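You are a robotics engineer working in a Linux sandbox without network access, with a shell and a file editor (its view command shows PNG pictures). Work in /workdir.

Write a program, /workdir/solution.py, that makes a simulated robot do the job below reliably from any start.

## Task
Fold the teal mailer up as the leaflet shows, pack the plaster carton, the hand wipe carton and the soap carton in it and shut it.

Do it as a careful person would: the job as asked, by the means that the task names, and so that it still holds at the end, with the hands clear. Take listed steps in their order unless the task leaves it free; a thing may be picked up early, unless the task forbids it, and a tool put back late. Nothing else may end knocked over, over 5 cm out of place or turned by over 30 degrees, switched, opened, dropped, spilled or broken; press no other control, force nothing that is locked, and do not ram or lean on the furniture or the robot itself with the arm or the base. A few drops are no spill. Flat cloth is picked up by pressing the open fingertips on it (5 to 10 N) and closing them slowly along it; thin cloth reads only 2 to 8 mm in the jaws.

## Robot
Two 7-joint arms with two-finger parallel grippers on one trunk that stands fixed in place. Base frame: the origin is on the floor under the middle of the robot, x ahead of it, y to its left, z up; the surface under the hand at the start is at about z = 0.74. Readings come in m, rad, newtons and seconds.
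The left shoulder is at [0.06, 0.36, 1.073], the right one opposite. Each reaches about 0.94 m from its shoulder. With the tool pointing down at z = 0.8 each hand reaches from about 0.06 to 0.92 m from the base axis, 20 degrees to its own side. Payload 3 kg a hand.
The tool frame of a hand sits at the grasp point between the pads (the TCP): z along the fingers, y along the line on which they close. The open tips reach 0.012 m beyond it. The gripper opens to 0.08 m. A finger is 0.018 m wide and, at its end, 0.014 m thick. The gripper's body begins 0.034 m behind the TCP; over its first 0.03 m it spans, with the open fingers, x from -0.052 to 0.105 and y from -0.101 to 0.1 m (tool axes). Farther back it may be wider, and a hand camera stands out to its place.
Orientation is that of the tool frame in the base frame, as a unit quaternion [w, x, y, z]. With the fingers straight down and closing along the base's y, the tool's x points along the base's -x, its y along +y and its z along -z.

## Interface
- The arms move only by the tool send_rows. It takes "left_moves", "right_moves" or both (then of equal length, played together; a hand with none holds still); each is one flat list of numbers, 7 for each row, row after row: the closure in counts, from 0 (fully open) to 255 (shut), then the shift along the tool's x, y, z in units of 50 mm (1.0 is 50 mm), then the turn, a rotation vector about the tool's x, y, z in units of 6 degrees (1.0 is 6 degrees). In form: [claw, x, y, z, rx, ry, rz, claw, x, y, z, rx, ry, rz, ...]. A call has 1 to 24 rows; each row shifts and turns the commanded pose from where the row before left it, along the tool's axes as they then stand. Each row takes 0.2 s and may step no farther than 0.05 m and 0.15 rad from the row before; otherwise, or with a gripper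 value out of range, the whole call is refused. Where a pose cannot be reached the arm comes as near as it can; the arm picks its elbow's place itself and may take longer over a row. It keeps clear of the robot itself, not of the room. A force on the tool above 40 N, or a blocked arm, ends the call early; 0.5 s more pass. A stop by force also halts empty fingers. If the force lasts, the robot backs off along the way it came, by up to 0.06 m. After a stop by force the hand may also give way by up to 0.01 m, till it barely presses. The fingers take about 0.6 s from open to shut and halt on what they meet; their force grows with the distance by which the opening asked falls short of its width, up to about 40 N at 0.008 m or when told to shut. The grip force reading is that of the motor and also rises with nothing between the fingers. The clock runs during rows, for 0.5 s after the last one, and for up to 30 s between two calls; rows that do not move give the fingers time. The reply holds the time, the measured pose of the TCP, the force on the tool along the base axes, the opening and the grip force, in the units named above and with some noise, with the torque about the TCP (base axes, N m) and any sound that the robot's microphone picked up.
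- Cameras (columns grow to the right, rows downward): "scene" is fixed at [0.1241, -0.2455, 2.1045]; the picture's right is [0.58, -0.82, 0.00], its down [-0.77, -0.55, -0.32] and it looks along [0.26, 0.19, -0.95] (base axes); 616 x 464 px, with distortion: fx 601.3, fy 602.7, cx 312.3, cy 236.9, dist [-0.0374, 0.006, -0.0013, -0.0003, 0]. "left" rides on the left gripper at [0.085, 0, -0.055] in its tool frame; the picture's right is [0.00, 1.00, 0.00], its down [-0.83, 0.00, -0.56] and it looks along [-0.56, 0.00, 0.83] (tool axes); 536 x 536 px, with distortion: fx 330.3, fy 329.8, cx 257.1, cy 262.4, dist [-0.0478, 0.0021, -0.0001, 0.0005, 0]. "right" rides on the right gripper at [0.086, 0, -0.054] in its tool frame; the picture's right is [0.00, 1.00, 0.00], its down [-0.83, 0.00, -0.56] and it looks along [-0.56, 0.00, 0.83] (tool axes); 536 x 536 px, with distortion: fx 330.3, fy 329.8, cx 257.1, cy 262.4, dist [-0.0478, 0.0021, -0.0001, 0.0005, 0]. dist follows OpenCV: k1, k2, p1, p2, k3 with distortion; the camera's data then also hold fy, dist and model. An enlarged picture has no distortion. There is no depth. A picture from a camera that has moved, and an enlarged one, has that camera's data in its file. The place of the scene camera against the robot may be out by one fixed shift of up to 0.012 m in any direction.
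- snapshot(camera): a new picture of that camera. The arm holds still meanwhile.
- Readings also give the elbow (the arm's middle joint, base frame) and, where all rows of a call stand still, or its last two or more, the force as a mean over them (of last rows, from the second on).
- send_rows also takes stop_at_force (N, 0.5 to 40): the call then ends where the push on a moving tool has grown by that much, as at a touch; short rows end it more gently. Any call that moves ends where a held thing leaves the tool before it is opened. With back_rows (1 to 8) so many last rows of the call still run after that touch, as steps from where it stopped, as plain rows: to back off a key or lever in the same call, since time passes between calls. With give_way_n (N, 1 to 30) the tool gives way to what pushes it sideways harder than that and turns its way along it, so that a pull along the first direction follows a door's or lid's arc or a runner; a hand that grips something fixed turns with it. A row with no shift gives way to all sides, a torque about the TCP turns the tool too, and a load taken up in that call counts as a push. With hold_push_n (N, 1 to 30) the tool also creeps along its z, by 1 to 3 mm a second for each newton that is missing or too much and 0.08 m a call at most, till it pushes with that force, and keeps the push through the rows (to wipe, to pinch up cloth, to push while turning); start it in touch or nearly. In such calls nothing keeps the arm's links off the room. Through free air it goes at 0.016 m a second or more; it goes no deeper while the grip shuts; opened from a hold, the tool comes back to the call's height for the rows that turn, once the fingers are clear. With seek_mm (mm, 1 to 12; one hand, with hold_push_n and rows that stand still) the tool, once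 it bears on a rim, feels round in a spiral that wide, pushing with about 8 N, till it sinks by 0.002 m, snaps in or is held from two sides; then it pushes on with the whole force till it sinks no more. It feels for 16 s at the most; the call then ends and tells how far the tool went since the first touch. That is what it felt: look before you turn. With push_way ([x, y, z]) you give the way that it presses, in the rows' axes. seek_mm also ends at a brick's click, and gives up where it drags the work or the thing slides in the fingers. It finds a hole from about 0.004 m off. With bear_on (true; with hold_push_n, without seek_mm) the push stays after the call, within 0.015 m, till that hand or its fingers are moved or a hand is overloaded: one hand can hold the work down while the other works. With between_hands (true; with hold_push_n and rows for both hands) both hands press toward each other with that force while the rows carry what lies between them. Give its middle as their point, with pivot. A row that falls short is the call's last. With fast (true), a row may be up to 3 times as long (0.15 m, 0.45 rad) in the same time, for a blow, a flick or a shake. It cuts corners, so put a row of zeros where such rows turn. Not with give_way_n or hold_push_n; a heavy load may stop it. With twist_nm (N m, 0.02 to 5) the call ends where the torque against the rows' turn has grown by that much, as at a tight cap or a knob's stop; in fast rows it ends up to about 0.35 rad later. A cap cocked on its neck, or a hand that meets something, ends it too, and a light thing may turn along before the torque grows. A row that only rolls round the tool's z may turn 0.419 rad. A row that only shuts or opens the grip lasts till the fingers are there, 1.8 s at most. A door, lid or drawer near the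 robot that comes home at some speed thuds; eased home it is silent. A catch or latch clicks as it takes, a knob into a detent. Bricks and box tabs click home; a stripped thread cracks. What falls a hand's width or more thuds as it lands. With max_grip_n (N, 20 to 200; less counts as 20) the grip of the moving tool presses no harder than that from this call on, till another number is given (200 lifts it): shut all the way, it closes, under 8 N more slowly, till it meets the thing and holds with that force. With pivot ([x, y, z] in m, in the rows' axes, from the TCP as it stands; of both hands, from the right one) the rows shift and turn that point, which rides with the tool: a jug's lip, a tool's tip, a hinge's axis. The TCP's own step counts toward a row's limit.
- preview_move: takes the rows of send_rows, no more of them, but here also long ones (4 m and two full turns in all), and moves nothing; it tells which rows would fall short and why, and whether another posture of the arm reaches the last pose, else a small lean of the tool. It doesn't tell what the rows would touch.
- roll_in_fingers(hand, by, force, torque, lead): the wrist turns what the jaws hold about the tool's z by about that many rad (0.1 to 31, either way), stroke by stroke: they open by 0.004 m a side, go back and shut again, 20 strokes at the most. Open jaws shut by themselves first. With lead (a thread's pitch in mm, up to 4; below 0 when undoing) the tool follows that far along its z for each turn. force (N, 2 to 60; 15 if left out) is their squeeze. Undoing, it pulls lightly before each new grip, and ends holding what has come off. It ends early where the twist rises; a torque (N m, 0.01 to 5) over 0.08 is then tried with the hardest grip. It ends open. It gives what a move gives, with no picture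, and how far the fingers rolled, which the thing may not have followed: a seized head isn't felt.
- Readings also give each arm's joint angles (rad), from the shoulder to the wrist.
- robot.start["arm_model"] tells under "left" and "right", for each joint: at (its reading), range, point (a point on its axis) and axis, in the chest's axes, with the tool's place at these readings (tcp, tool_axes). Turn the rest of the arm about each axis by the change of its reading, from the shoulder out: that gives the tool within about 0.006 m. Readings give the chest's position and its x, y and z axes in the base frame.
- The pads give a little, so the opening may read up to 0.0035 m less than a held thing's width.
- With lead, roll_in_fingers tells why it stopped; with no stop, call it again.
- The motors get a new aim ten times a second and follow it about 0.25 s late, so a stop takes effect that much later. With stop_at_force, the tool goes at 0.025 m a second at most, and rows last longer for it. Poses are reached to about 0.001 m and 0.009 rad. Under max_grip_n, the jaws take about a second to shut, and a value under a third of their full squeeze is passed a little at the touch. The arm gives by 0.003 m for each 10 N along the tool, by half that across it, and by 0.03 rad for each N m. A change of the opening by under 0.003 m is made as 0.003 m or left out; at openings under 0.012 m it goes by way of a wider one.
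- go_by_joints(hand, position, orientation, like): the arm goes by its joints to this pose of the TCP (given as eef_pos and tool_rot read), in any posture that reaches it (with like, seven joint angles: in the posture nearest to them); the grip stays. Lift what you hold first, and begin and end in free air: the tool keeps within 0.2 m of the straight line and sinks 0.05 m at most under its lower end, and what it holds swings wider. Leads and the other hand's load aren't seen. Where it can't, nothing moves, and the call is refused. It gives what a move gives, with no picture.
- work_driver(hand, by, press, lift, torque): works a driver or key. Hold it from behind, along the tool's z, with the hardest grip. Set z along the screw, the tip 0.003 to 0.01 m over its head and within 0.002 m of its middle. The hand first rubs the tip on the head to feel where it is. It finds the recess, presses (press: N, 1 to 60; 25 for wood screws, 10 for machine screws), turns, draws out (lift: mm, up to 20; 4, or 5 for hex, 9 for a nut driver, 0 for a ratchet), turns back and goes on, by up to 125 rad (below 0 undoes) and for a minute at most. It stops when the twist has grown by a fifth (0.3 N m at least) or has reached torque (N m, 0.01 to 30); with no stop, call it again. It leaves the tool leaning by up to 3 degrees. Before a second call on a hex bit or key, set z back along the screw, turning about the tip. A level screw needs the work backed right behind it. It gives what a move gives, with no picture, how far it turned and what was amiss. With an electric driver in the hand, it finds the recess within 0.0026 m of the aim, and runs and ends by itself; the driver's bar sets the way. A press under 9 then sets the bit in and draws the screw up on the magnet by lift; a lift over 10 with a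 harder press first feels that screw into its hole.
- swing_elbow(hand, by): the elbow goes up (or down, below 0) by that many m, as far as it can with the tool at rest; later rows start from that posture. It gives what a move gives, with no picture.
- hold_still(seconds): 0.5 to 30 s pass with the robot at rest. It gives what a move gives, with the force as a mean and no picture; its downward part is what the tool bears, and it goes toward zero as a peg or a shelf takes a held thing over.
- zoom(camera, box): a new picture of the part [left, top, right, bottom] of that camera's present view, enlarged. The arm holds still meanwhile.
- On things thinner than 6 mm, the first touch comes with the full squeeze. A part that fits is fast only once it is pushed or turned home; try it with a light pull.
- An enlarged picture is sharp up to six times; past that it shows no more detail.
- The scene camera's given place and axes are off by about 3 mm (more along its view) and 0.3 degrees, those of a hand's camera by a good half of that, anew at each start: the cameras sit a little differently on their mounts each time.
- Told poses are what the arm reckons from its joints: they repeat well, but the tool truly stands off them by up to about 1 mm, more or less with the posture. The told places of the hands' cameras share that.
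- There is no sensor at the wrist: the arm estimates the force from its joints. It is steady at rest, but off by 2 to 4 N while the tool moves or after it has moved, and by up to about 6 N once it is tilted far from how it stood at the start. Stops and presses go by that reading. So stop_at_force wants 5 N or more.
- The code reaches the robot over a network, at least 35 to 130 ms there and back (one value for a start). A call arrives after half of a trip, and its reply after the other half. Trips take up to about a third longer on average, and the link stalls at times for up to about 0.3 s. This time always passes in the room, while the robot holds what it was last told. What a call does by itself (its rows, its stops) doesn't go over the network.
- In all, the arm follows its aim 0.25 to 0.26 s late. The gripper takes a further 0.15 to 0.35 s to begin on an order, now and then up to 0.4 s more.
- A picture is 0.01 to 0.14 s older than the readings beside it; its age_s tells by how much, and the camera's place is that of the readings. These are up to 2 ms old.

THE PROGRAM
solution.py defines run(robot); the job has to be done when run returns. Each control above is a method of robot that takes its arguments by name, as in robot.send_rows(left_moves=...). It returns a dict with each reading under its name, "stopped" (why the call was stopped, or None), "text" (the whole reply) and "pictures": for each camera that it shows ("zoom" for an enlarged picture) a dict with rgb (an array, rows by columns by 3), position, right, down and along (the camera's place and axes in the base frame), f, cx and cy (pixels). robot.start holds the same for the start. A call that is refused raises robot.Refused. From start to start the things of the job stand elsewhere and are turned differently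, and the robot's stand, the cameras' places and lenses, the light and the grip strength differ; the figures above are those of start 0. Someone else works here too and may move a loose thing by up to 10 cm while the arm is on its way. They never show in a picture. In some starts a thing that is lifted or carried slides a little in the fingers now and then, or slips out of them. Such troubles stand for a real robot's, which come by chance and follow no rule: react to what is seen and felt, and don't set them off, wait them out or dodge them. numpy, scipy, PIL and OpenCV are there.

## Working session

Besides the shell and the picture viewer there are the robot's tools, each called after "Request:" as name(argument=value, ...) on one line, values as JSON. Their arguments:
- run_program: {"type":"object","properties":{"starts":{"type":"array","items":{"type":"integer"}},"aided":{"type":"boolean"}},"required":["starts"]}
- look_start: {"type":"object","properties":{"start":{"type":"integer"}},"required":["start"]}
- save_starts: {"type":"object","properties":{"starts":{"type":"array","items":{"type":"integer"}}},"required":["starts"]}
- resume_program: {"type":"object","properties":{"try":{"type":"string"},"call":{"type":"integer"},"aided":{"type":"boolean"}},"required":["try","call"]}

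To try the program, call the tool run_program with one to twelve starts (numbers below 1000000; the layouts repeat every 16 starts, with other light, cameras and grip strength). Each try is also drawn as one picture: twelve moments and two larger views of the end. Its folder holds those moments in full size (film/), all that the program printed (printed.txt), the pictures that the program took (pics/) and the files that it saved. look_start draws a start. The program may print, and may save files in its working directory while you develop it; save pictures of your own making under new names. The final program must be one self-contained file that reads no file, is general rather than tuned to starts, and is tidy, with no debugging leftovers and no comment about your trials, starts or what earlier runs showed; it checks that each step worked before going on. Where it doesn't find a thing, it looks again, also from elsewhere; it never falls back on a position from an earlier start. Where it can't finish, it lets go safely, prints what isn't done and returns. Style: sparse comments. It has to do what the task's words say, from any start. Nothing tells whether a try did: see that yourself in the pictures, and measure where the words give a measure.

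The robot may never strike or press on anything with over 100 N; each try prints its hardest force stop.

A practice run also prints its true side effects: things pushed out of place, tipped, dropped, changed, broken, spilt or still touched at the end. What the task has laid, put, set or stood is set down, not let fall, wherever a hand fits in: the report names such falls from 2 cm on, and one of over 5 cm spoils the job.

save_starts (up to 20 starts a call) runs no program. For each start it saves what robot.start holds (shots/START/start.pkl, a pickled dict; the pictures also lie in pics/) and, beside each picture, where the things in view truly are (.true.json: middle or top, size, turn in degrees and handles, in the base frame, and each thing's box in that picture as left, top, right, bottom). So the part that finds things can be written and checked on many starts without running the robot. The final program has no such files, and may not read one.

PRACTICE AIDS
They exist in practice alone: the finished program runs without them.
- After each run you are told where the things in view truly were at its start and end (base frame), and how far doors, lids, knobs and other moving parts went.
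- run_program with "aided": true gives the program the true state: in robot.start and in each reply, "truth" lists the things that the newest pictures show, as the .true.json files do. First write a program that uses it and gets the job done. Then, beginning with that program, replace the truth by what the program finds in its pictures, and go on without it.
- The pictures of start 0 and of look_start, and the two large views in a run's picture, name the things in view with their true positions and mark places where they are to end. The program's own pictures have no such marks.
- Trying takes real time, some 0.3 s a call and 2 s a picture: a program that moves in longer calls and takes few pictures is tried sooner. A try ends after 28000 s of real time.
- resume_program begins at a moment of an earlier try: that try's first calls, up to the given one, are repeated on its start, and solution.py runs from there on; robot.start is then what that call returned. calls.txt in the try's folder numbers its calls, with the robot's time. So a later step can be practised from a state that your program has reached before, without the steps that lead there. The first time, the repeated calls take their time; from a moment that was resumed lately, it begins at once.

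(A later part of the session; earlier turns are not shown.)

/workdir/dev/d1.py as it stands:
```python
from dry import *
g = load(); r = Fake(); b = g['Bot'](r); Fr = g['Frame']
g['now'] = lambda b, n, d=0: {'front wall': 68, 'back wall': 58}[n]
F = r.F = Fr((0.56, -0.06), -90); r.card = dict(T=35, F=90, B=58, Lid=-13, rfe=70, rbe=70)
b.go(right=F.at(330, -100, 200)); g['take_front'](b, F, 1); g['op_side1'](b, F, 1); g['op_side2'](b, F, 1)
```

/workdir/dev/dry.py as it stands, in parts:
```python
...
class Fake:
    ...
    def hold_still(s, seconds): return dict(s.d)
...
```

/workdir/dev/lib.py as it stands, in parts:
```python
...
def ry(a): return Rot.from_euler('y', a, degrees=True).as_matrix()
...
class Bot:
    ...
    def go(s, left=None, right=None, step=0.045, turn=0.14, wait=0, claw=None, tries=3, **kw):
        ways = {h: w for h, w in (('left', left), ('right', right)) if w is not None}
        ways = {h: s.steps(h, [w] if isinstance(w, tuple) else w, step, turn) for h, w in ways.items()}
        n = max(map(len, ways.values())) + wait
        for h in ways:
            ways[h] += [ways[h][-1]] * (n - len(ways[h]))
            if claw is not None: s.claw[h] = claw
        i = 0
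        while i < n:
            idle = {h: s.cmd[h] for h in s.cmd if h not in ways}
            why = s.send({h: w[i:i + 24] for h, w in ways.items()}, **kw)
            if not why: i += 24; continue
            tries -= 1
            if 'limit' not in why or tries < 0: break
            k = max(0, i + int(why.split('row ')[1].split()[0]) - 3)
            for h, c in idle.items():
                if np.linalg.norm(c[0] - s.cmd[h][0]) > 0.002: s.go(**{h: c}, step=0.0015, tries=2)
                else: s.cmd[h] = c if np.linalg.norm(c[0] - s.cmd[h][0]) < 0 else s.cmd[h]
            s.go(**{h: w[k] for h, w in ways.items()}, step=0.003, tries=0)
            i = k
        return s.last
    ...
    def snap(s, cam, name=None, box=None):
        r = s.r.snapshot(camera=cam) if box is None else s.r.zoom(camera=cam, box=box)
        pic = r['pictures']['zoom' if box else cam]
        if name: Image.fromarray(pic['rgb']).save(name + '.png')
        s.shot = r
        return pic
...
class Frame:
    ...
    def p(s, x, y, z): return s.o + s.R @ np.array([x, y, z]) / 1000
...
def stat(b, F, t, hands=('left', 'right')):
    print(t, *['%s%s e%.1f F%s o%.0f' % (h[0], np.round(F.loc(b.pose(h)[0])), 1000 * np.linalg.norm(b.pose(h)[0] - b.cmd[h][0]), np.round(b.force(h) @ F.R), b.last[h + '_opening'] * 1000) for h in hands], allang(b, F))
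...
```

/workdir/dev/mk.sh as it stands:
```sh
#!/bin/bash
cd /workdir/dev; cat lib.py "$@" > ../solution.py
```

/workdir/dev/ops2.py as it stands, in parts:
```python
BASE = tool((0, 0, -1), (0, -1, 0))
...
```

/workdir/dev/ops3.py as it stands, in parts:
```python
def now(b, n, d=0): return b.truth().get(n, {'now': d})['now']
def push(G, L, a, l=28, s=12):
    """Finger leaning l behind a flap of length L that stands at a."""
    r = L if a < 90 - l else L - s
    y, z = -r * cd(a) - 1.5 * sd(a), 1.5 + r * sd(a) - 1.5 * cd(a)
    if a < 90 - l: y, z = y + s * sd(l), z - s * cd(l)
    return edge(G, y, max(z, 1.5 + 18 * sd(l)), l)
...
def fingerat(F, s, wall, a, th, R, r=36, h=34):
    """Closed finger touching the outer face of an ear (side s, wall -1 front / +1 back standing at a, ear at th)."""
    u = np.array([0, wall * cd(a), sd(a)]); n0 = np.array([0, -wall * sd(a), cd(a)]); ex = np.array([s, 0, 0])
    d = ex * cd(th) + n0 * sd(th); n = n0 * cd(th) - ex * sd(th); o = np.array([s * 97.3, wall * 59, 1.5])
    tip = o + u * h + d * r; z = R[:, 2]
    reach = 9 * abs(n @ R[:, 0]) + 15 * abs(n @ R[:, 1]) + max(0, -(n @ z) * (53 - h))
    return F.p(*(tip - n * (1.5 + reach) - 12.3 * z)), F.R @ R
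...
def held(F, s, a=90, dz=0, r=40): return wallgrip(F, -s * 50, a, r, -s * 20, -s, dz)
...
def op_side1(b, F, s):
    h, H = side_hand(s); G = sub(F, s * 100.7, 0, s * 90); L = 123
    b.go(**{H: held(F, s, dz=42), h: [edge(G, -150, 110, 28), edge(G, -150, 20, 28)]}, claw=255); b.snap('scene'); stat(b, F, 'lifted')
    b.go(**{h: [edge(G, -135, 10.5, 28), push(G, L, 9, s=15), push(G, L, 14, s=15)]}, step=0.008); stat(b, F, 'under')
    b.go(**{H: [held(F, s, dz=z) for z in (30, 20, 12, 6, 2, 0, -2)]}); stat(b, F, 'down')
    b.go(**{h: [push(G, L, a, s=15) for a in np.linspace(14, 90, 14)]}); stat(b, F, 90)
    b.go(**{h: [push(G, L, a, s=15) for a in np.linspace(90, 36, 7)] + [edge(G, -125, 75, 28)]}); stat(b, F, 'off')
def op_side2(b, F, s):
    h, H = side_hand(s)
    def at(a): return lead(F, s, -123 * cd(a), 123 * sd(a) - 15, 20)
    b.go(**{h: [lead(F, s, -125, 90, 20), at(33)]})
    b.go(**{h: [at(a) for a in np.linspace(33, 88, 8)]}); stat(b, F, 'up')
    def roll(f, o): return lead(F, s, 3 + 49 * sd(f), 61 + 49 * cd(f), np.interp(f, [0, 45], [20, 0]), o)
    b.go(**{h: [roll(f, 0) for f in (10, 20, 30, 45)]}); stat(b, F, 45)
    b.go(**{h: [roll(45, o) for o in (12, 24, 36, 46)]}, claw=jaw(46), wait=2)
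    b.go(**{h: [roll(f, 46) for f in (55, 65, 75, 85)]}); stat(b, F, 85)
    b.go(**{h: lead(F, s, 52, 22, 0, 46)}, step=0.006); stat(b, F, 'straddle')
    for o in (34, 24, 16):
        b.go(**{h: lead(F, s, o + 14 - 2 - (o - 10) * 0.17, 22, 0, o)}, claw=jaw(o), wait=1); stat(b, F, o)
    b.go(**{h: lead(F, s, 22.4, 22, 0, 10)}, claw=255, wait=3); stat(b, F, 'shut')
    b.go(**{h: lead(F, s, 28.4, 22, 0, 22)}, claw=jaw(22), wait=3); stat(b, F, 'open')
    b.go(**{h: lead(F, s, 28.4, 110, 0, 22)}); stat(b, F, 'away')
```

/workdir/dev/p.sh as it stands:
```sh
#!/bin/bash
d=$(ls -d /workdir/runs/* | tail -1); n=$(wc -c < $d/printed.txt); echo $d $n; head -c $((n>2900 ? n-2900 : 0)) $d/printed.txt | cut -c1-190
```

```bash
cd /workdir; dev/p.sh
```

```text
/workdir/runs/046_start13 4688
grip l[ 50. 246.  34.] e0.5 F[0. 2. 3.] o2 r[-53. -35.  15.] e5.8 F[-4. -4. 14.] o0 F=68 T=65 M[ 0. -0.  1.] 0 t0
85 l[ 50.  65. 208.] e0.7 F[-0.  1. -2.] o2 r[-52. -34.  16.] e6.5 F[-3. -3. 13.] o0 F=68 B=80 Lid=7 T=18 M[1. 1. 2.] 0 t1
back l[ 50. 183. 160.] e0.7 F[2. 0. 2.] o2 r[-52. -34.  15.] e6.1 F[-2. -2. 13.] o0 F=68 B=44 Lid=2 T=40 lo=0 M[1. 1. 1.] 0 t0
let go l[ 50. 188. 233.] e0.6 F[ 1.  0. -0.] o50 r[-52. -34.  15.] e6.1 F[-1. -1. 11.] o0 F=68 B=33 Lid=1 T=43 lo=0 M[1. 1. 1.] 0 t0
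STOPPED t=116 row 7 (right hand): the force on the tool passed its limit at 40 N (t
behind l[ 48. 195.  49.] e1.9 F[ 3. -0.  1.] o0 r[-51. -34.  15.] e6.4 F[-2. -0. 15.] o0 F=67 B=42 Lid=2 T=47 M[ 3. -2.  1.] -1 t0
up l[48. 85. 48.] e2.5 F[2. 2. 2.] o0 r[-51. -34.  15.] e6.4 F[-3.  0. 15.] o0 F=67 B=81 Lid=5 M[ 3. -2.  1.] -1 t0
110 l[49. 66. 49.] e5.3 F[3. 9. 4.] o0 r[-51. -35.  15.] e6.1 F[-2. -3. 16.] o0 F=67 B=94 Lid=-6 M[ 4. -4.  1.] -3 t0
125 l[51. 57. 46.] e8.3 F[ 2. 14.  7.] o0 r[-51. -36.  15.] e6.1 F[-2. -6. 16.] o0 F=67 B=100 Lid=-13 M[ 4. -7.  1.] -5 t0
138 l[50. 48. 41.] e8.0 F[ 2. 13. 11.] o0 r[-51. -36.  15.] e6.1 F[-2. -7. 16.] o0 F=67 B=112 Lid=-26 M[ 5. -8.  1.] -5 t0
off l[ 48. 234.  49.] e1.4 F[0. 1. 0.] o0 r[-51. -36.  15.] e6.1 F[-2. -6. 16.] o0 F=67 B=50 Lid=-7 T=41 M[ 5. -8.  1.] -5 t0
grip l[-49. -75.  38.] e1.6 F[-2. -2.  2.] o2 r[  60. -274.  200.] e1.0 F[-0. -0. -2.] o0 F=67 B=48 Lid=-7 M[-0. -1.  1.] 0 t0
held l[-50. -58.  41.] e3.0 F[-3. -1. 12.] o3 r[329. -99. 200.] e0.9 F[ 0. -0. -1.] o0 F=90 B=46 Lid=-8 M[-1.  1.  1.] 0 t0
behind l[-49. -59.  41.] e3.1 F[-2. -1. 12.] o2 r[134. -81.  46.] e1.0 F[ 0. -1. -2.] o0 F=90 B=46 M[0. 0. 1.] 0 t0
90 l[-48. -58.  41.] e3.5 F[1. 0. 9.] o3 r[117. -24.  47.] e0.8 F[ 1. -3. -2.] o0 F=90 B=46 rfe=88 M[-1
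```

```bash
cd /workdir
sed -i 's/G = sub(F, s \* 100.7, 0, s \* 90); L = 123/G = sub(F, s * 100.7, -31 - 14 * s, s * 90); L = 125/' dev/ops3.py
cat > dev/e21.py <<'E'
def run(robot):
    b = Bot(robot); F = Frame((0.56, -0.06), -90)
    op_side1(b, F, 1); op_side2(b, F, 1); b.snap('scene')
E
dev/mk.sh ops.py ops2.py ops3.py e21.py; grep -n snapshot runs/046_start13/calls.txt | tr '\n' ';'
```

```text
1:1 0.1 s snapshot;14:14 25.6 s snapshot;21:21 34.2 s snapshot;31:31 50.9 s snapshot;35:35 55.6 s snapshot;45:45 72.9 s snapshot;46:46 73.0 s snapshot;56:56 89.7 s snapshot;57:57 89.8 s snapshot;62:62 96.9 s snapshot;81:81 136.2 s snapshot;86:86 145.4 s snapshot;90:90 152.1 s snapshot;101:101 171.4 s snapshot;103:103 174.8 s snapshot;120:120 204.3 s snapshot;
```

Request:
resume_program(try="046_start13", call=103, aided=true)

```text
start 13: the program ran to its end; ended at 206 s after 19 calls; force stops 1, the hardest at 40 N; side effects: refill box front is still touched; picture: runs/047_start13/film.png
truly, at the start (base frame, m): teal mailer middle [0.502, -0.188, 0.741], turned -4.0 degrees; plaster carton middle [0.44, -0.409, 0.748], turned 51.0 degrees; teal mailer inside top [0.502, -0.184, 0.743], turned -4.0 degrees; hand wipe carton middle [0.551, -0.38, 0.748], turned -34.0 degrees; soap carton middle [0.475, 0.255, 0.748], turned -96.0 degrees; teal mailer front wall middle [0.496, -0.276, 0.741], turned to 0.0 degrees (shut 90.0, open 0.0); teal mailer tuck flap middle [0.519, 0.068, 0.741], turned to -0.0 degrees (shut 90.0, open 0.0); teal mailer left front ear middle [0.373, -0.267, 0.741], turned to -0.0 degrees (shut 90.0, open 0.0); teal mailer lid middle [0.513, -0.014, 0.741], turned to -0.0 degrees (shut 90.0, open 0.0); teal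 mailer left lid wing middle [0.403, -0.006, 0.741], turned to 0.0 degrees (shut 90.0, open 0.0); teal mailer right front ear middle [0.619, -0.283, 0.741], turned to -0.0 degrees (shut 90.0, open 0.0); teal mailer back wall middle [0.508, -0.1, 0.741], turned to -0.0 degrees (shut 90.0, open 0.0); teal mailer right lid wing middle [0.624, -0.02, 0.741], turned to 0.0 degrees (shut 90.0, open 0.0); teal mailer left back ear middle [0.384, -0.094, 0.741], turned to 0.0 degrees (shut 90.0, open 0.0); teal mailer left outer wall middle [0.372, -0.18, 0.741], turned to -0.0 degrees (shut 90.0, open 0.0); teal mailer left wall top middle [0.34, -0.178, 0.741], turned to -0.0 degrees (shut 90.0, open 0.0)
truly, at the end (base frame, m): teal mailer middle [0.56, -0.058, 0.742], turned -90.0 degrees; plaster carton middle [0.44, -0.409, 0.748], turned 51.0 degrees; teal mailer inside top [0.564, -0.058, 0.743], turned -90.0 degrees; hand wipe carton middle [0.551, -0.38, 0.748], turned -34.0 degrees; soap carton middle [0.42, 0.33, 0.748], turned -180.0 degrees; teal mailer front wall middle [0.501, -0.059, 0.77], turned to 89.8 degrees (shut 90.0, open 0.0); teal mailer left front ear middle [0.5, 0.065, 0.769], turned to -0.3 degrees (shut 90.0, open 0.0); teal mailer right front ear middle [0.526, -0.166, 0.769], turned to 67.7 degrees (shut 90.0, open 0.0); teal mailer right back ear middle [0.623, -0.166, 0.778], turned to 66.4 degrees (shut 90.0, open 0.0); teal mailer left outer wall middle [0.56, 0.072, 0.742], turned to 0.6 degrees (shut 90.0, open 0.0); teal mailer right outer wall middle [0.561, -0.188, 0.742], turned to 0.1 degrees (shut 90.0, open 0.0); teal mailer left wall top middle [0.559, 0.104, 0.742], turned to -0.0 degrees (shut 90.0, open 0.0); teal mailer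 right wall top middle [0.561, -0.221, 0.742], turned to 13.1 degrees (shut 90.0, open 0.0); teal mailer back wall middle [0.64, -0.058, 0.762], turned to 44.4 degrees (shut 90.0, open 0.0); teal mailer right inner wall middle [0.561, -0.252, 0.749], turned to -1.5 degrees (shut 90.0, open 0.0); teal mailer right lid wing middle [0.709, -0.168, 0.817], turned to 0.1 degrees (shut 90.0, open 0.0)
truly, parts that move: teal mailer front wall turns from 90 (shut) to 0 (open) degrees: 0 at the start, 0 to 92.3 on the way, 89.8 at the end; teal mailer tuck flap turns from 90 (shut) to 0 (open) degrees: -0 at the start, -0 to 64.8 on the way, 40.9 at the end; teal mailer left front ear turns from 90 (shut) to 0 (open) degrees: -0 at the start, -0.4 to -0 on the way, -0.3 at the end; teal mailer lid turns from 90 (shut) to 0 (open) degrees: -0 at the start, -26.2 to 7.1 on the way, -7.7 at the end; teal mailer left lid wing turns from 90 (shut) to 0 (open) degrees: 0 at the start, 0 to 0.1 on the way, 0.1 at the end; teal mailer right front ear turns from 90 (shut) to 0 (open) degrees: -0 at the start, -0.4 to 141 on the way, 67.7 at the end; teal mailer back wall turns from 90 (shut) to 0 (open) degrees: -0 at the start, -0 to 112.5 on the way, 44.4 at the end; teal mailer right lid wing turns from 90 (shut) to 0 (open) degrees: 0 at the start, 0 to 0.1 on the way, 0.1 at the end
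lifted l[-50. -59.  84.] e0.7 F[-1. -0.  1.] o2 r[266. -33.  29.] e2.0 F[ 0. -1. -2.] o0 F=69 B=43 rfe=71 M[-1. -4. 23.] 0 t21
under l[-50. -59.  84.] e0.5 F[-1. -0.  1.] o2 r[231. -32.  25.] e1.1 F[ 1.  0. -2.] o0 F=69 B=43 rfe=71 rbe=66 ro=1 M[-1. -4. 23.] 0 t21
down l[-50. -59.  41.] e1.8 F[-0. -0.  5.] o2 r[231. -32.  25.] e1.4 F[ 1.  0. -2.] o0 F=90 B=44 rfe=71 rbe=66 ro=8 rt=4 ri=4 M[-1.  0.  2.] 0 t0
90 l[-50. -59.  41.] e1.9 F[1. 1. 5.] o2 r[118. -32. 121.] e1.7 F[ 1. -1. -2.] o0 F=90 B=44 rfe=71 rbe=66 lo=1 rt=13 ri=-2 M[-2.  1.  1.] 0 t0
off l[-50. -59.  41.] e1.8 F[-2.  1.  5.] o2 r[240. -33.  84.] e1.5 F[-0.  0. -3.] o0 F=90 B=44 rfe=71 lo=1 rt=13 ri=-2 M[-1.  0.  1.] 0 t0
up l[-50. -59.  41.] e1.8 F[1. 2. 5.] o2 r[123.  -0. 116.] e1.2 F[-1. -1. -2.] o0 F=90 B=44 rfe=71 rbe=66 lo=1 rt=13 ri=-2 M[-1.  0.  2.] 0 t0
45 l[-50. -59.  41.] e1.8 F[2. 1. 5.] o2 r[ 78.  -0. 109.] e1.6 F[-1. -1. -2.] o0 F=90 B=44 rfe=71 rbe=66 lo=1 rt=13 ri=-2 M[-1.  0.  2.] 0 t0
85 l[-50. -59.  41.] e1.7 F[-2.  1.  6.] o2 r[87.  0. 80.] e2.6 F[ 1. -0. -1.] o46 F=90 B=44 rfe=71 rbe=66 lo=1 rt=13 ri=-2 M[-1.  0.  2.] 0 t0
straddle l[-50. -60.  41.] e1.9 F[-0. -2.  6.] o2 r[86. -0. 36.] e1.8 F[-0. -1. -1.] o46 F=90 B=44 rfe=67 rbe=66 lo=1 rt=13 ri=-2 M[-1. -1.  2.] 0 t0
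34 l[-50. -60.  41.] e1.8 F[-0. -0.  5.] o2 r[91.  0. 36.] e2.4 F[-0. -0. -0.] o34 F=90 B=44 rfe=69 rbe=66 lo=1 rt=13 ri=-2 M[-1. -1.  2.] 0 t0
24 l[-50. -60.  41.] e1.7 F[-1. -2.  5.] o2 r[94.  0. 36.] e2.0 F[-0. -0. -2.] o24 F=90 B=44 rfe=72 rbe=66 lo=1 rt=13 ri=-2 M[-1. -1.  1.] 0 t0
16 l[-50. -60.  41.] e1.7 F[-0. -1.  3.] o2 r[96.  0. 36.] e2.0 F[ 0. -0. -1.] o16 F=90 B=44 rfe=73 rbe=66 lo=1 rt=13 ri=-2 M[-1. -1.  1.] -1 t0
shut l[-50. -60.  41.] e1.8 F[-1. -2.  4.] o2 r[98.  1. 36.] e2.4 F[ 1.  2. -2.] o0 F=90 B=44 rfe=81 rbe=66 lo=1 rt=13 ri=-2 M[-0. -2.  1.] -1 t0
open l[-50. -59.  41.] e1.3 F[-1. -0.  5.] o2 r[98.  0. 36.] e2.2 F[ 0.  1. -2.] o22 F=90 B=44 rfe=69 rbe=66 lo=1 rt=13 ri=-2 M[-1. -1.  2.] 0 t0
away l[-50. -59.  41.] e1.3 F[1. 0. 5.] o2 r[ 98.   0. 124.] e2.4 F[-0. -0. -2.] o22 F=90 B=44 rfe=68 rbe=66 lo=1 rt=13 ri=-2 M[-2.  0.  2.] 0 t0
```

```bash
cd /workdir; dev/p.sh
```

```text
/workdir/runs/047_start13 2145
```

```bash
cd /workdir; python3 - <<'E'
s=open('/workdir/dev/ops3.py').read()
s=s.replace("b.go(**{H: [held(F, s, dz=z) for z in (30, 20, 12, 6, 2, 0, -2)]})","b.go(**{H: [held(F, s, a, z) for a, z in ((83, 30), (76, 20), (70, 12), (65, 6), (62, 2), (62, 0), (62, -2))]})")
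s=s.replace("""    b.go(**{h: [push(G, L, a, s=15) for a in np.linspace(14, 90, 14)]}); stat(b, F, 90)
""","""    for a0, a1 in ((14, 35), (35, 55), (55, 75), (75, 92)):
        b.go(**{h: [push(G, L - max(0, a - 14) * 0.2, a, s=15) for a in np.linspace(a0, a1, 5)]}); stat(b, F, a1, [h])
""")
s=s.replace("[push(G, L, a, s=15) for a in np.linspace(90, 36, 7)]","[push(G, L - 12, a, s=15) for a in np.linspace(90, 36, 7)]")
open('/workdir/dev/ops3.py','w').write(s)
E
cat > dev/e21.py <<'E'
def run(robot):
    b = Bot(robot); F = Frame((0.56, -0.06), -90)
    op_side1(b, F, 1); b.snap('scene'); stat(b, F, 'end')
E
dev/mk.sh ops.py ops2.py ops3.py e21.py
```

```text
(no output)
```

Request:
resume_program(try="046_start13", call=103, aided=true)

```text
start 13: the program ran to its end; ended at 189 s after 10 calls; force stops 0; side effects: refill box front is still touched; picture: runs/048_start13/film.png
truly, at the start (base frame, m): teal mailer middle [0.502, -0.188, 0.741], turned -4.0 degrees; plaster carton middle [0.44, -0.409, 0.748], turned 51.0 degrees; teal mailer inside top [0.502, -0.184, 0.743], turned -4.0 degrees; hand wipe carton middle [0.551, -0.38, 0.748], turned -34.0 degrees; soap carton middle [0.475, 0.255, 0.748], turned -96.0 degrees; teal mailer front wall middle [0.496, -0.276, 0.741], turned to 0.0 degrees (shut 90.0, open 0.0); teal mailer tuck flap middle [0.519, 0.068, 0.741], turned to -0.0 degrees (shut 90.0, open 0.0); teal mailer left front ear middle [0.373, -0.267, 0.741], turned to -0.0 degrees (shut 90.0, open 0.0); teal mailer lid middle [0.513, -0.014, 0.741], turned to -0.0 degrees (shut 90.0, open 0.0); teal mailer left lid wing middle [0.403, -0.006, 0.741], turned to 0.0 degrees (shut 90.0, open 0.0); teal mailer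 right front ear middle [0.619, -0.283, 0.741], turned to -0.0 degrees (shut 90.0, open 0.0); teal mailer back wall middle [0.508, -0.1, 0.741], turned to -0.0 degrees (shut 90.0, open 0.0); teal mailer right lid wing middle [0.624, -0.02, 0.741], turned to 0.0 degrees (shut 90.0, open 0.0); teal mailer left back ear middle [0.384, -0.094, 0.741], turned to 0.0 degrees (shut 90.0, open 0.0); teal mailer left outer wall middle [0.372, -0.18, 0.741], turned to -0.0 degrees (shut 90.0, open 0.0); teal mailer left wall top middle [0.34, -0.178, 0.741], turned to -0.0 degrees (shut 90.0, open 0.0)
truly, at the end (base frame, m): teal mailer middle [0.561, -0.059, 0.741], turned -90.0 degrees; plaster carton middle [0.44, -0.409, 0.748], turned 51.0 degrees; teal mailer inside top [0.565, -0.059, 0.743], turned -90.0 degrees; hand wipe carton middle [0.551, -0.38, 0.748], turned -34.0 degrees; soap carton middle [0.42, 0.33, 0.748], turned -180.0 degrees; teal mailer front wall middle [0.488, -0.059, 0.767], turned to 61.6 degrees (shut 90.0, open 0.0); teal mailer left front ear middle [0.488, 0.064, 0.766], turned to -0.4 degrees (shut 90.0, open 0.0); teal mailer right inner wall middle [0.562, -0.23, 0.803], turned to 1.4 degrees (shut 90.0, open 0.0); teal mailer right wall top middle [0.562, -0.207, 0.781], turned to 3.8 degrees (shut 90.0, open 0.0); teal mailer left outer wall middle [0.56, 0.071, 0.742], turned to 0.2 degrees (shut 90.0, open 0.0); teal mailer right outer wall middle [0.562, -0.182, 0.76], turned to 39.4 degrees (shut 90.0, open 0.0); teal mailer left wall top middle [0.56, 0.103, 0.742], turned to -0.0 degrees (shut 90.0, open 0.0); teal mailer right front ear middle [0.511, -0.165, 0.778], turned to 70.9 degrees (shut 90.0, open 0.0); teal mailer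 back wall middle [0.642, -0.058, 0.761], turned to 42.8 degrees (shut 90.0, open 0.0); teal mailer left inner wall middle [0.56, 0.135, 0.742], turned to -0.0 degrees (shut 90.0, open 0.0); teal mailer right back ear middle [0.625, -0.166, 0.778], turned to 66.6 degrees (shut 90.0, open 0.0)
truly, parts that move: teal mailer front wall turns from 90 (shut) to 0 (open) degrees: 0 at the start, 0 to 70 on the way, 61.6 at the end; teal mailer tuck flap turns from 90 (shut) to 0 (open) degrees: -0 at the start, -0 to -0 on the way, -0 at the end; teal mailer left front ear turns from 90 (shut) to 0 (open) degrees: -0 at the start, -0.4 to -0 on the way, -0.4 at the end; teal mailer lid turns from 90 (shut) to 0 (open) degrees: -0 at the start, -7.8 to -0 on the way, -7.8 at the end; teal mailer left lid wing turns from 90 (shut) to 0 (open) degrees: 0 at the start, 0 to 0.1 on the way, 0.1 at the end; teal mailer right front ear turns from 90 (shut) to 0 (open) degrees: -0 at the start, -0 to 86.8 on the way, 70.9 at the end; teal mailer back wall turns from 90 (shut) to 0 (open) degrees: -0 at the start, -0 to 43.8 on the way, 42.8 at the end; teal mailer right lid wing turns from 90 (shut) to 0 (open) degrees: 0 at the start, 0 to 0.1 on the way, 0.1 at the end
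lifted l[-50. -59.  84.] e0.7 F[-1. -0.  1.] o2 r[266. -33.  29.] e2.0 F[ 0. -1. -2.] o0 F=69 B=43 Lid=-8 rfe=71 rbe=66 M[-1. -4. 23.] 0 t21
under l[-50. -60.  84.] e0.7 F[-0. -1.  2.] o2 r[231. -33.  25.] e1.4 F[ 1. -0. -2.] o0 F=69 B=43 Lid=-8 rfe=71 rbe=66 ro=1 M[-1. -4. 23.] 0 t21
down l[-50. -78.  37.] e2.6 F[-2. -2.  5.] o3 r[231. -33.  25.] e1.5 F[ 2.  0. -2.] o0 F=62 B=43 Lid=-8 rfe=71 rbe=66 ro=8 rt=4 ri=4 M[-1.  1.  1.] 0 t0
35 r[209. -33.  66.] e2.4 F[ 2.  1. -3.] o0 F=62 B=43 Lid=-8 rfe=71 rbe=66 ro=20 rt=14 ri=14 M[-2.  1.  2.] 0 t0
55 r[177. -33.  92.] e2.2 F[ 3. -1. -1.] o0 F=62 B=43 Lid=-8 rfe=71 rbe=66 ro=43 rt=13 ri=10 M[-2.  1.  1.] 0 t0
75 r[143. -32. 105.] e2.4 F[ 3. -1. -2.] o0 F=62 B=43 Lid=-8 rfe=76 rbe=71 ro=66 rt=11 ri=8 M[-2.  1.  1.] 1 t0
92 r[114. -33. 105.] e1.9 F[ 2.  0. -1.] o0 F=62 B=43 Lid=-8 rfe=87 rbe=86 ro=85 rt=9 ri=6 M[-2.  1.  2.] 1 t0
off l[-49. -78.  37.] e2.6 F[-1.  0.  6.] o3 r[241. -34.  83.] e1.5 F[ 0. -0. -3.] o0 F=62 B=43 Lid=-8 rfe=71 rbe=67 ro=39 rt=4 ri=1 M[-1.  1.  1.] 0 t0
end l[-49. -78.  37.] e2.6 F[-1.  0.  6.] o3 r[241. -34.  83.] e1.5 F[ 0. -0. -3.] o0 F=62 B=43 Lid=-8 rfe=71 rbe=67 ro=39 rt=4 ri=1 M[-1.  1.  1.] 0 t0
```

```bash
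cd /workdir; python3 - <<'E'
s=open('/workdir/dev/ops3.py').read()
s=s.replace("""np.linspace(33, 88, 8)]}); stat(b, F, 'up')
""","""np.linspace(33, 88, 8)]}); stat(b, F, 'up')
    b.go(**{H: [held(F, s, a, -2) for a in (69, 76, 83, 90)]}); stat(b, F, 'front', [h])
""")
s=s.replace("stat(b, F, 45)","stat(b, F, 45, [h])").replace("stat(b, F, 85)","stat(b, F, 85, [h])").replace("stat(b, F, o)","stat(b, F, o, [h])").replace("stat(b, F, 'straddle')","stat(b, F, 'straddle', [h])").replace("stat(b, F, 'shut')","stat(b, F, 'shut', [h])").replace("stat(b, F, 'open')","stat(b, F, 'open', [h])")
open('/workdir/dev/ops3.py','w').write(s)
E
cat > dev/e21.py <<'E'
def run(robot):
    b = Bot(robot); F = Frame((0.56, -0.06), -90); b.cmd['left'] = held(F, 1, 62, -2); b.claw['left'] = 255; b.snap('scene')
    op_side2(b, F, 1); b.snap('scene'); stat(b, F, 'end')
E
dev/mk.sh ops.py ops2.py ops3.py e21.py; tail -1 runs/048_start13/calls.txt
```

```text
113 189.3 s snapshot
```

Request:
resume_program(try="048_start13", call=113, aided=true)

```text
start 13: the program ran to its end; ended at 269 s after 54 calls; force stops 39, the hardest at 61 N; side effects: refill box front is still touched; refill box right inner is still touched; picture: runs/049_start13/film.png
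truly, at the start (base frame, m): teal mailer middle [0.502, -0.188, 0.741], turned -4.0 degrees; plaster carton middle [0.44, -0.409, 0.748], turned 51.0 degrees; teal mailer inside top [0.502, -0.184, 0.743], turned -4.0 degrees; hand wipe carton middle [0.551, -0.38, 0.748], turned -34.0 degrees; soap carton middle [0.475, 0.255, 0.748], turned -96.0 degrees; teal mailer front wall middle [0.496, -0.276, 0.741], turned to 0.0 degrees (shut 90.0, open 0.0); teal mailer tuck flap middle [0.519, 0.068, 0.741], turned to -0.0 degrees (shut 90.0, open 0.0); teal mailer left front ear middle [0.373, -0.267, 0.741], turned to -0.0 degrees (shut 90.0, open 0.0); teal mailer lid middle [0.513, -0.014, 0.741], turned to -0.0 degrees (shut 90.0, open 0.0); teal mailer left lid wing middle [0.403, -0.006, 0.741], turned to 0.0 degrees (shut 90.0, open 0.0); teal mailer right front ear middle [0.619, -0.283, 0.741], turned to -0.0 degrees (shut 90.0, open 0.0); teal mailer back wall middle [0.508, -0.1, 0.741], turned to -0.0 degrees (shut 90.0, open 0.0); teal mailer right lid wing middle [0.624, -0.02, 0.741], turned to 0.0 degrees (shut 90.0, open 0.0); teal mailer left back ear middle [0.384, -0.094, 0.741], turned to 0.0 degrees (shut 90.0, open 0.0); teal mailer left outer wall middle [0.372, -0.18, 0.741], turned to -0.0 degrees (shut 90.0, open 0.0); teal mailer left wall top middle [0.34, -0.178, 0.741], turned to -0.0 degrees (shut 90.0, open 0.0)
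truly, at the end (base frame, m): teal mailer middle [0.571, -0.061, 0.742], turned -89.0 degrees; teal mailer inside top [0.575, -0.061, 0.743], turned -89.0 degrees; hand wipe carton middle [0.551, -0.38, 0.748], turned -34.0 degrees; soap carton middle [0.42, 0.33, 0.748], turned -180.0 degrees; teal mailer right inner wall middle [0.573, -0.179, 0.824], turned to 31.0 degrees (shut 90.0, open 0.0); teal mailer front wall middle [0.512, -0.061, 0.771], turned to 88.3 degrees (shut 90.0, open 0.0); teal mailer right wall top middle [0.573, -0.191, 0.795], turned to 25.5 degrees (shut 90.0, open 0.0); teal mailer left front ear middle [0.51, 0.062, 0.77], turned to -0.3 degrees (shut 90.0, open 0.0); teal mailer right front ear middle [0.539, -0.16, 0.77], turned to 86.5 degrees (shut 90.0, open 0.0); teal mailer right outer wall middle [0.573, -0.176, 0.767], turned to 59.7 degrees (shut 90.0, open 0.0); teal mailer left outer wall middle [0.57, 0.069, 0.742], turned to 0.2 degrees (shut 90.0, open 0.0); teal mailer right back ear middle [0.632, -0.168, 0.778], turned to 67.1 degrees (shut 90.0, open 0.0); teal mailer back wall middle [0.65, -0.06, 0.763], turned to 48.2 degrees (shut 90.0, open 0.0); teal mailer left back ear middle [0.647, 0.064, 0.762], turned to 0.0 degrees (shut 90.0, open 0.0); teal mailer right lid wing middle [0.716, -0.17, 0.822], turned to 0.1 degrees (shut 90.0, open 0.0); teal mailer lid middle [0.713, -0.059, 0.821], turned to -8.5 degrees (shut 90.0, open 0.0)
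truly, parts that move: teal mailer front wall turns from 90 (shut) to 0 (open) degrees: 0 at the start, 0 to 89.6 on the way, 88.3 at the end; teal mailer tuck flap turns from 90 (shut) to 0 (open) degrees: -0 at the start, -0 to -0 on the way, -0 at the end; teal mailer left front ear turns from 90 (shut) to 0 (open) degrees: -0 at the start, -0.4 to -0 on the way, -0.3 at the end; teal mailer lid turns from 90 (shut) to 0 (open) degrees: -0 at the start, -8.5 to -0 on the way, -8.5 at the end; teal mailer left lid wing turns from 90 (shut) to 0 (open) degrees: 0 at the start, 0 to 0.1 on the way, 0.1 at the end; teal mailer right front ear turns from 90 (shut) to 0 (open) degrees: -0 at the start, -0 to 149 on the way, 86.5 at the end; teal mailer back wall turns from 90 (shut) to 0 (open) degrees: -0 at the start, -0 to 61 on the way, 48.2 at the end; teal mailer right lid wing turns from 90 (shut) to 0 (open) degrees: 0 at the start, 0 to 0.1 on the way, 0.1 at the end
limit at 44 N (t
24 r[82. 14. 78.] e0.0 F[ 0. -1.  7.] o24 F=88 B=60 rfe=90 rbe=106 ro=90 rt=46 ri=43 M[-1.  9.  2.] 1 t0
STOPPED t=236 row 3 (right hand): the force on the tool passed its limit at 43 N (t
STOPPED t=239 row 9 (right hand): the force on the tool passed its limit at 45 N (t
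STOPPED t=240 row 3 (right hand): the force on the tool passed its limit at 58 N (t
STOPPED t=242 row 9 (right hand): the force on the tool passed its limit at 44 N (t
STOPPED t=243 row 3 (right hand): the force on the tool passed its limit at 45 N (t
STOPPED t=245 row 9 (right hand): the force on the tool passed its limit at 44 N (t
STOPPED t=246 row 2 (right hand): the force on the tool passed its limit at 45 N (t
16 r[84. 17. 79.] e0.0 F[-0. -2.  6.] o16 F=88 B=61 rfe=89 rbe=96 ro=88 rt=44 ri=48 M[-1. 10.  2.] 1 t0
STOPPED t=247 row 3 (right hand): the force on the tool passed its limit at 45 N (t
STOPPED t=249 row 8 (right hand): the force on the tool passed its limit at 45 N (t
STOPPED t=250 row 3 (right hand): the force on the tool passed its limit at 44 N (t
STOPPED t=253 row 9 (right hand): the force on the tool passed its limit at 44 N (t
STOPPED t=254 row 3 (right hand): the force on the tool passed its limit at 48 N (t
STOPPED t=256 row 9 (right hand): the force on the tool passed its limit at 44 N (t
STOPPED t=257 row 3 (right hand): the force on the tool passed its limit at 44 N (t
shut r[87. 18. 79.] e0.0 F[-0. -2.  8.] o0 F=88 B=61 rfe=89 rbe=90 ro=87 rt=42 ri=50 M[ 0. 11.  1.] 1 t0
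STOPPED t=258 row 3 (right hand): the force on the tool passed its limit at 43 N (t
STOPPED t=260 row 9 (right hand): the force on the tool passed its limit at 44 N (t
STOPPED t=261 row 3 (right hand): the force on the tool passed its limit at 46 N (t
STOPPED t=264 row 9 (right hand): the force on the tool passed its limit at 46 N (t
STOPPED t=265 row 3 (right hand): the force on the tool passed its limit at 60 N (t
STOPPED t=267 row 9 (right hand): the force on the tool passed its limit at 46 N (t
STOPPED t=268 row 3 (right hand): the force on the tool passed its limit at 61 N (t
open r[88. 19. 79.] e0.0 F[ 1. -3. 14.] o23 F=89 B=61 rfe=89 rbe=85 ro=82 rt=42 ri=55 M[ 0. 12.  2.] 1 t0
away l[-47. -49.  43.] e0.8 F[-0. -1.  0.] o3 r[ 98.  -0. 121.] e1.3 F[ 0. -1. -1.] o22 F=88 B=48 rfe=86 rbe=67 ro=60 rt=26 ri=31 M[ 1. 11.  2.] 1 t0
end l[-47. -49.  43.] e0.8 F[-0. -1.  0.] o3 r[ 98.  -0. 121.] e1.3 F[ 0. -1. -1.] o22 F=88 B=48 rfe=86 rbe=67 ro=60 rt=26 ri=31 M[ 1. 11.  2.] 1 t0
```

```bash
cd /workdir; head -9 runs/049_start13/printed.txt | cut -c1-170
```

```text
up l[-49. -78.  37.] e2.5 F[-0.  0.  6.] o3 r[123.   1. 115.] e1.1 F[ 2. -0. -2.] o0 F=62 B=43 rfe=86 rbe=84 ro=82 rt=8 ri=5 M[-1.  1.  1.] 0 t0
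front r[123.   1. 115.] e1.1 F[ 2. -1. -1.] o0 F=89 B=43 rfe=89 rbe=84 ro=83 rt=8 ri=4 M[0. 1. 2.] 0 t0
45 r[ 78.   1. 108.] e1.1 F[ 1. -0.  0.] o0 F=89 B=43 rfe=90 rbe=99 ro=90 rt=34 ri=13 M[-1.  1.  1.] 0 t0
85 r[86.  1. 85.] e7.0 F[ 4. -6. 16.] o45 F=89 B=47 rfe=110 rbe=111 ro=91 rt=43 ri=35 M[-1.  1.  1.] 1 t0
STOPPED t=202 row 4 (right hand): the force on the tool passed its limit at 46 N (t
STOPPED t=206 row 3 (right hand): the force on the tool passed its limit at 48 N (t
STOPPED t=210 row 4 (right hand): the force on the tool passed its limit at 51 N (t
STOPPED t=214 row 3 (right hand): the force on the tool passed its limit at 50 N (t
straddle r[83.  5. 79.] e0.0 F[ 0. -2.  7.] o46 F=88 B=53 rfe=109 rbe=116 ro=91 rt=48 ri=37 M[-3.  4.  1.] 1 t0
```

View /workdir/runs/049_start13/film.png

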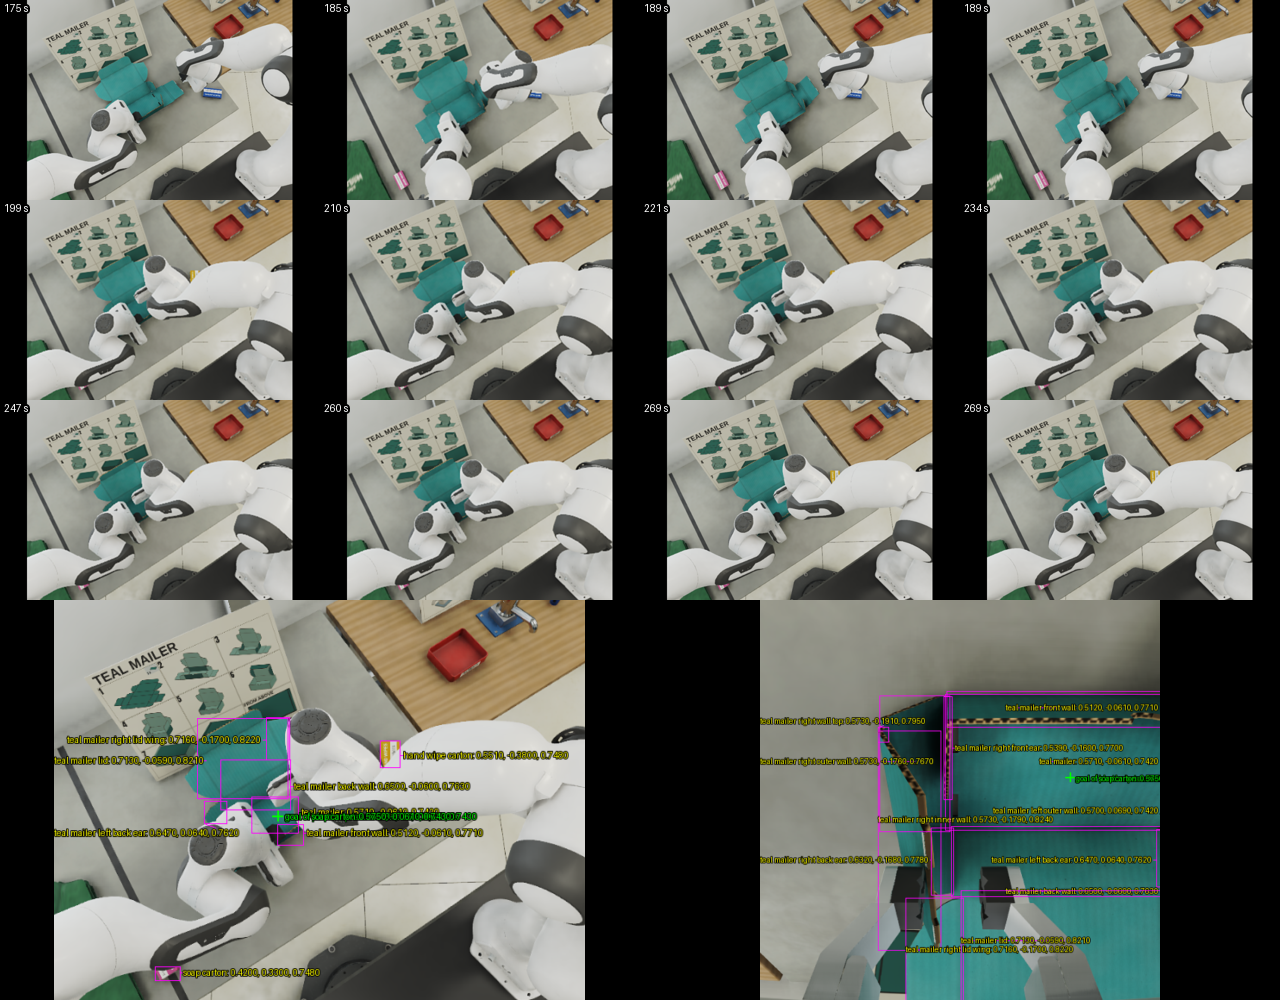

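```bash
cd /workdir
python3 - <<'E'
s=open('/workdir/dev/lib.py').read()
s=s.replace("            if 'limit' not in why or tries < 0: break\n","            s.nstop = getattr(s, 'nstop', 0) + 1\n            if s.nstop > 5: raise SystemExit('too many stops')\n            if 'limit' not in why or tries < 0: break\n")
open('/workdir/dev/lib.py','w').write(s)
E
cat > dev/e22.py <<'E'
def run(robot):
    b = Bot(robot); F = Frame((0.56, -0.06), -90); R = ry(18) @ BASE; h = 'right'
    def at(th, dz=0):
        p, Q = fingerat(F, 1, -1, 90, th, R); return p + [0, 0, dz / 1000], Q
    def st(t): print(t, now(b, 'right front ear', None), end='; ')
    def fwd(top, wait=0):
        b.go(right=[at(t) for t in np.linspace(0, top, 9)], wait=wait); st('fwd')
        b.go(right=[at(t) for t in np.linspace(top, 0, 9)]); st('rest')
    def rev(to):
        b.go(right=[at(0, 45), at(135, 45), at(135)]); b.go(right=[at(t) for t in np.linspace(135, to + 52, 6)]); st('rev')
        b.go(right=[at(t) for t in np.linspace(to + 52, 135, 6)] + [at(135, 45), at(0, 45), at(0)]); st('rest')
    b.go(right=[at(-12, 70), at(-12)], claw=255); b.snap('scene')
    fwd(90); fwd(90, 40); rev(20); fwd(90); rev(25); fwd(90); fwd(110)
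E
dev/mk.sh ops.py ops2.py ops3.py e22.py
```

```text
(no output)
```

Request:
resume_program(try="046_start13", call=91, aided=true)

```text
start 13: the program ran to its end; ended at 203 s after 20 calls; force stops 1, the hardest at 40 N; side effects: refill box front is still touched; picture: runs/050_start13/film.png
truly, at the start (base frame, m): teal mailer middle [0.502, -0.188, 0.741], turned -4.0 degrees; plaster carton middle [0.44, -0.409, 0.748], turned 51.0 degrees; teal mailer inside top [0.502, -0.184, 0.743], turned -4.0 degrees; hand wipe carton middle [0.551, -0.38, 0.748], turned -34.0 degrees; soap carton middle [0.475, 0.255, 0.748], turned -96.0 degrees; teal mailer front wall middle [0.496, -0.276, 0.741], turned to 0.0 degrees (shut 90.0, open 0.0); teal mailer tuck flap middle [0.519, 0.068, 0.741], turned to -0.0 degrees (shut 90.0, open 0.0); teal mailer left front ear middle [0.373, -0.267, 0.741], turned to -0.0 degrees (shut 90.0, open 0.0); teal mailer lid middle [0.513, -0.014, 0.741], turned to -0.0 degrees (shut 90.0, open 0.0); teal mailer left lid wing middle [0.403, -0.006, 0.741], turned to 0.0 degrees (shut 90.0, open 0.0); teal mailer right front ear middle [0.619, -0.283, 0.741], turned to -0.0 degrees (shut 90.0, open 0.0); teal mailer back wall middle [0.508, -0.1, 0.741], turned to -0.0 degrees (shut 90.0, open 0.0); teal mailer right lid wing middle [0.624, -0.02, 0.741], turned to 0.0 degrees (shut 90.0, open 0.0); teal mailer left back ear middle [0.384, -0.094, 0.741], turned to 0.0 degrees (shut 90.0, open 0.0); teal mailer left outer wall middle [0.372, -0.18, 0.741], turned to -0.0 degrees (shut 90.0, open 0.0); teal mailer left wall top middle [0.34, -0.178, 0.741], turned to -0.0 degrees (shut 90.0, open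 0.0)
truly, at the end (base frame, m): teal mailer middle [0.562, -0.059, 0.741], turned -90.0 degrees; plaster carton middle [0.44, -0.409, 0.748], turned 51.0 degrees; teal mailer inside top [0.566, -0.059, 0.743], turned -90.0 degrees; hand wipe carton middle [0.551, -0.38, 0.748], turned -34.0 degrees; soap carton middle [0.42, 0.33, 0.748], turned -180.0 degrees; teal mailer right front ear middle [0.524, -0.171, 0.769], turned to 55.5 degrees (shut 90.0, open 0.0); teal mailer front wall middle [0.503, -0.059, 0.77], turned to 89.9 degrees (shut 90.0, open 0.0); teal mailer left front ear middle [0.502, 0.064, 0.769], turned to -0.3 degrees (shut 90.0, open 0.0); teal mailer right outer wall middle [0.562, -0.189, 0.742], turned to 0.1 degrees (shut 90.0, open 0.0); teal mailer right wall top middle [0.562, -0.221, 0.742], turned to -0.0 degrees (shut 90.0, open 0.0); teal mailer right inner wall middle [0.562, -0.253, 0.742], turned to -0.0 degrees (shut 90.0, open 0.0); teal mailer left outer wall middle [0.561, 0.071, 0.742], turned to 0.2 degrees (shut 90.0, open 0.0); teal mailer left wall top middle [0.561, 0.103, 0.742], turned to -0.0 degrees (shut 90.0, open 0.0); teal mailer back wall middle [0.641, -0.059, 0.762], turned to 45.4 degrees (shut 90.0, open 0.0); teal mailer right back ear middle [0.64, -0.182, 0.761], turned to 0.0 degrees (shut 90.0, open 0.0); teal mailer left back ear middle [0.64, 0.065, 0.761], turned to 0.0 degrees (shut 90.0, open 0.0)
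truly, parts that move: teal mailer front wall turns from 90 (shut) to 0 (open) degrees: 0 at the start, 0 to 90.2 on the way, 89.9 at the end; teal mailer tuck flap turns from 90 (shut) to 0 (open) degrees: -0 at the start, -0 to 64.8 on the way, 40.9 at the end; teal mailer left front ear turns from 90 (shut) to 0 (open) degrees: -0 at the start, -0.4 to -0 on the way, -0.3 at the end; teal mailer lid turns from 90 (shut) to 0 (open) degrees: -0 at the start, -26.2 to 7.1 on the way, -7.5 at the end; teal mailer left lid wing turns from 90 (shut) to 0 (open) degrees: 0 at the start, 0 to 0.1 on the way, 0.1 at the end; teal mailer right front ear turns from 90 (shut) to 0 (open) degrees: -0 at the start, -0.4 to 109.7 on the way, 55.5 at the end; teal mailer back wall turns from 90 (shut) to 0 (open) degrees: -0 at the start, -0 to 112.5 on the way, 45.4 at the end; teal mailer right lid wing turns from 90 (shut) to 0 (open) degrees: 0 at the start, 0 to 0.1 on the way, 0.1 at the end
fwd 88.0; rest 43.0; fwd 89.6; rest 51.8; rev 21.5; rest 39.3; fwd 89.4; rest 50.5; rev 25.1; rest 39.6; fwd 90.3; rest 50.8; fwd 109.7; rest 55.5;
```

```bash
cd /workdir; python3 - <<'E'
s=open('/workdir/dev/e22.py').read()
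s=s.replace("wait=wait); st('fwd')","wait=0)\n        if wait: b.last = b.r.hold_still(seconds=wait)\n        st('fwd%d' % wait)")
s=s.replace("    fwd(90); fwd(90, 40); rev(20); fwd(90); rev(25); fwd(90); fwd(110)","    fwd(90); fwd(90, 3); fwd(90, 10); fwd(90, 30); fwd(132); fwd(132, 10); fwd(132, 30); b.last = b.r.hold_still(seconds=15); st('later')")
open('/workdir/dev/e22.py','w').write(s)
E
dev/mk.sh ops.py ops2.py ops3.py e22.py
```

```text
(no output)
```

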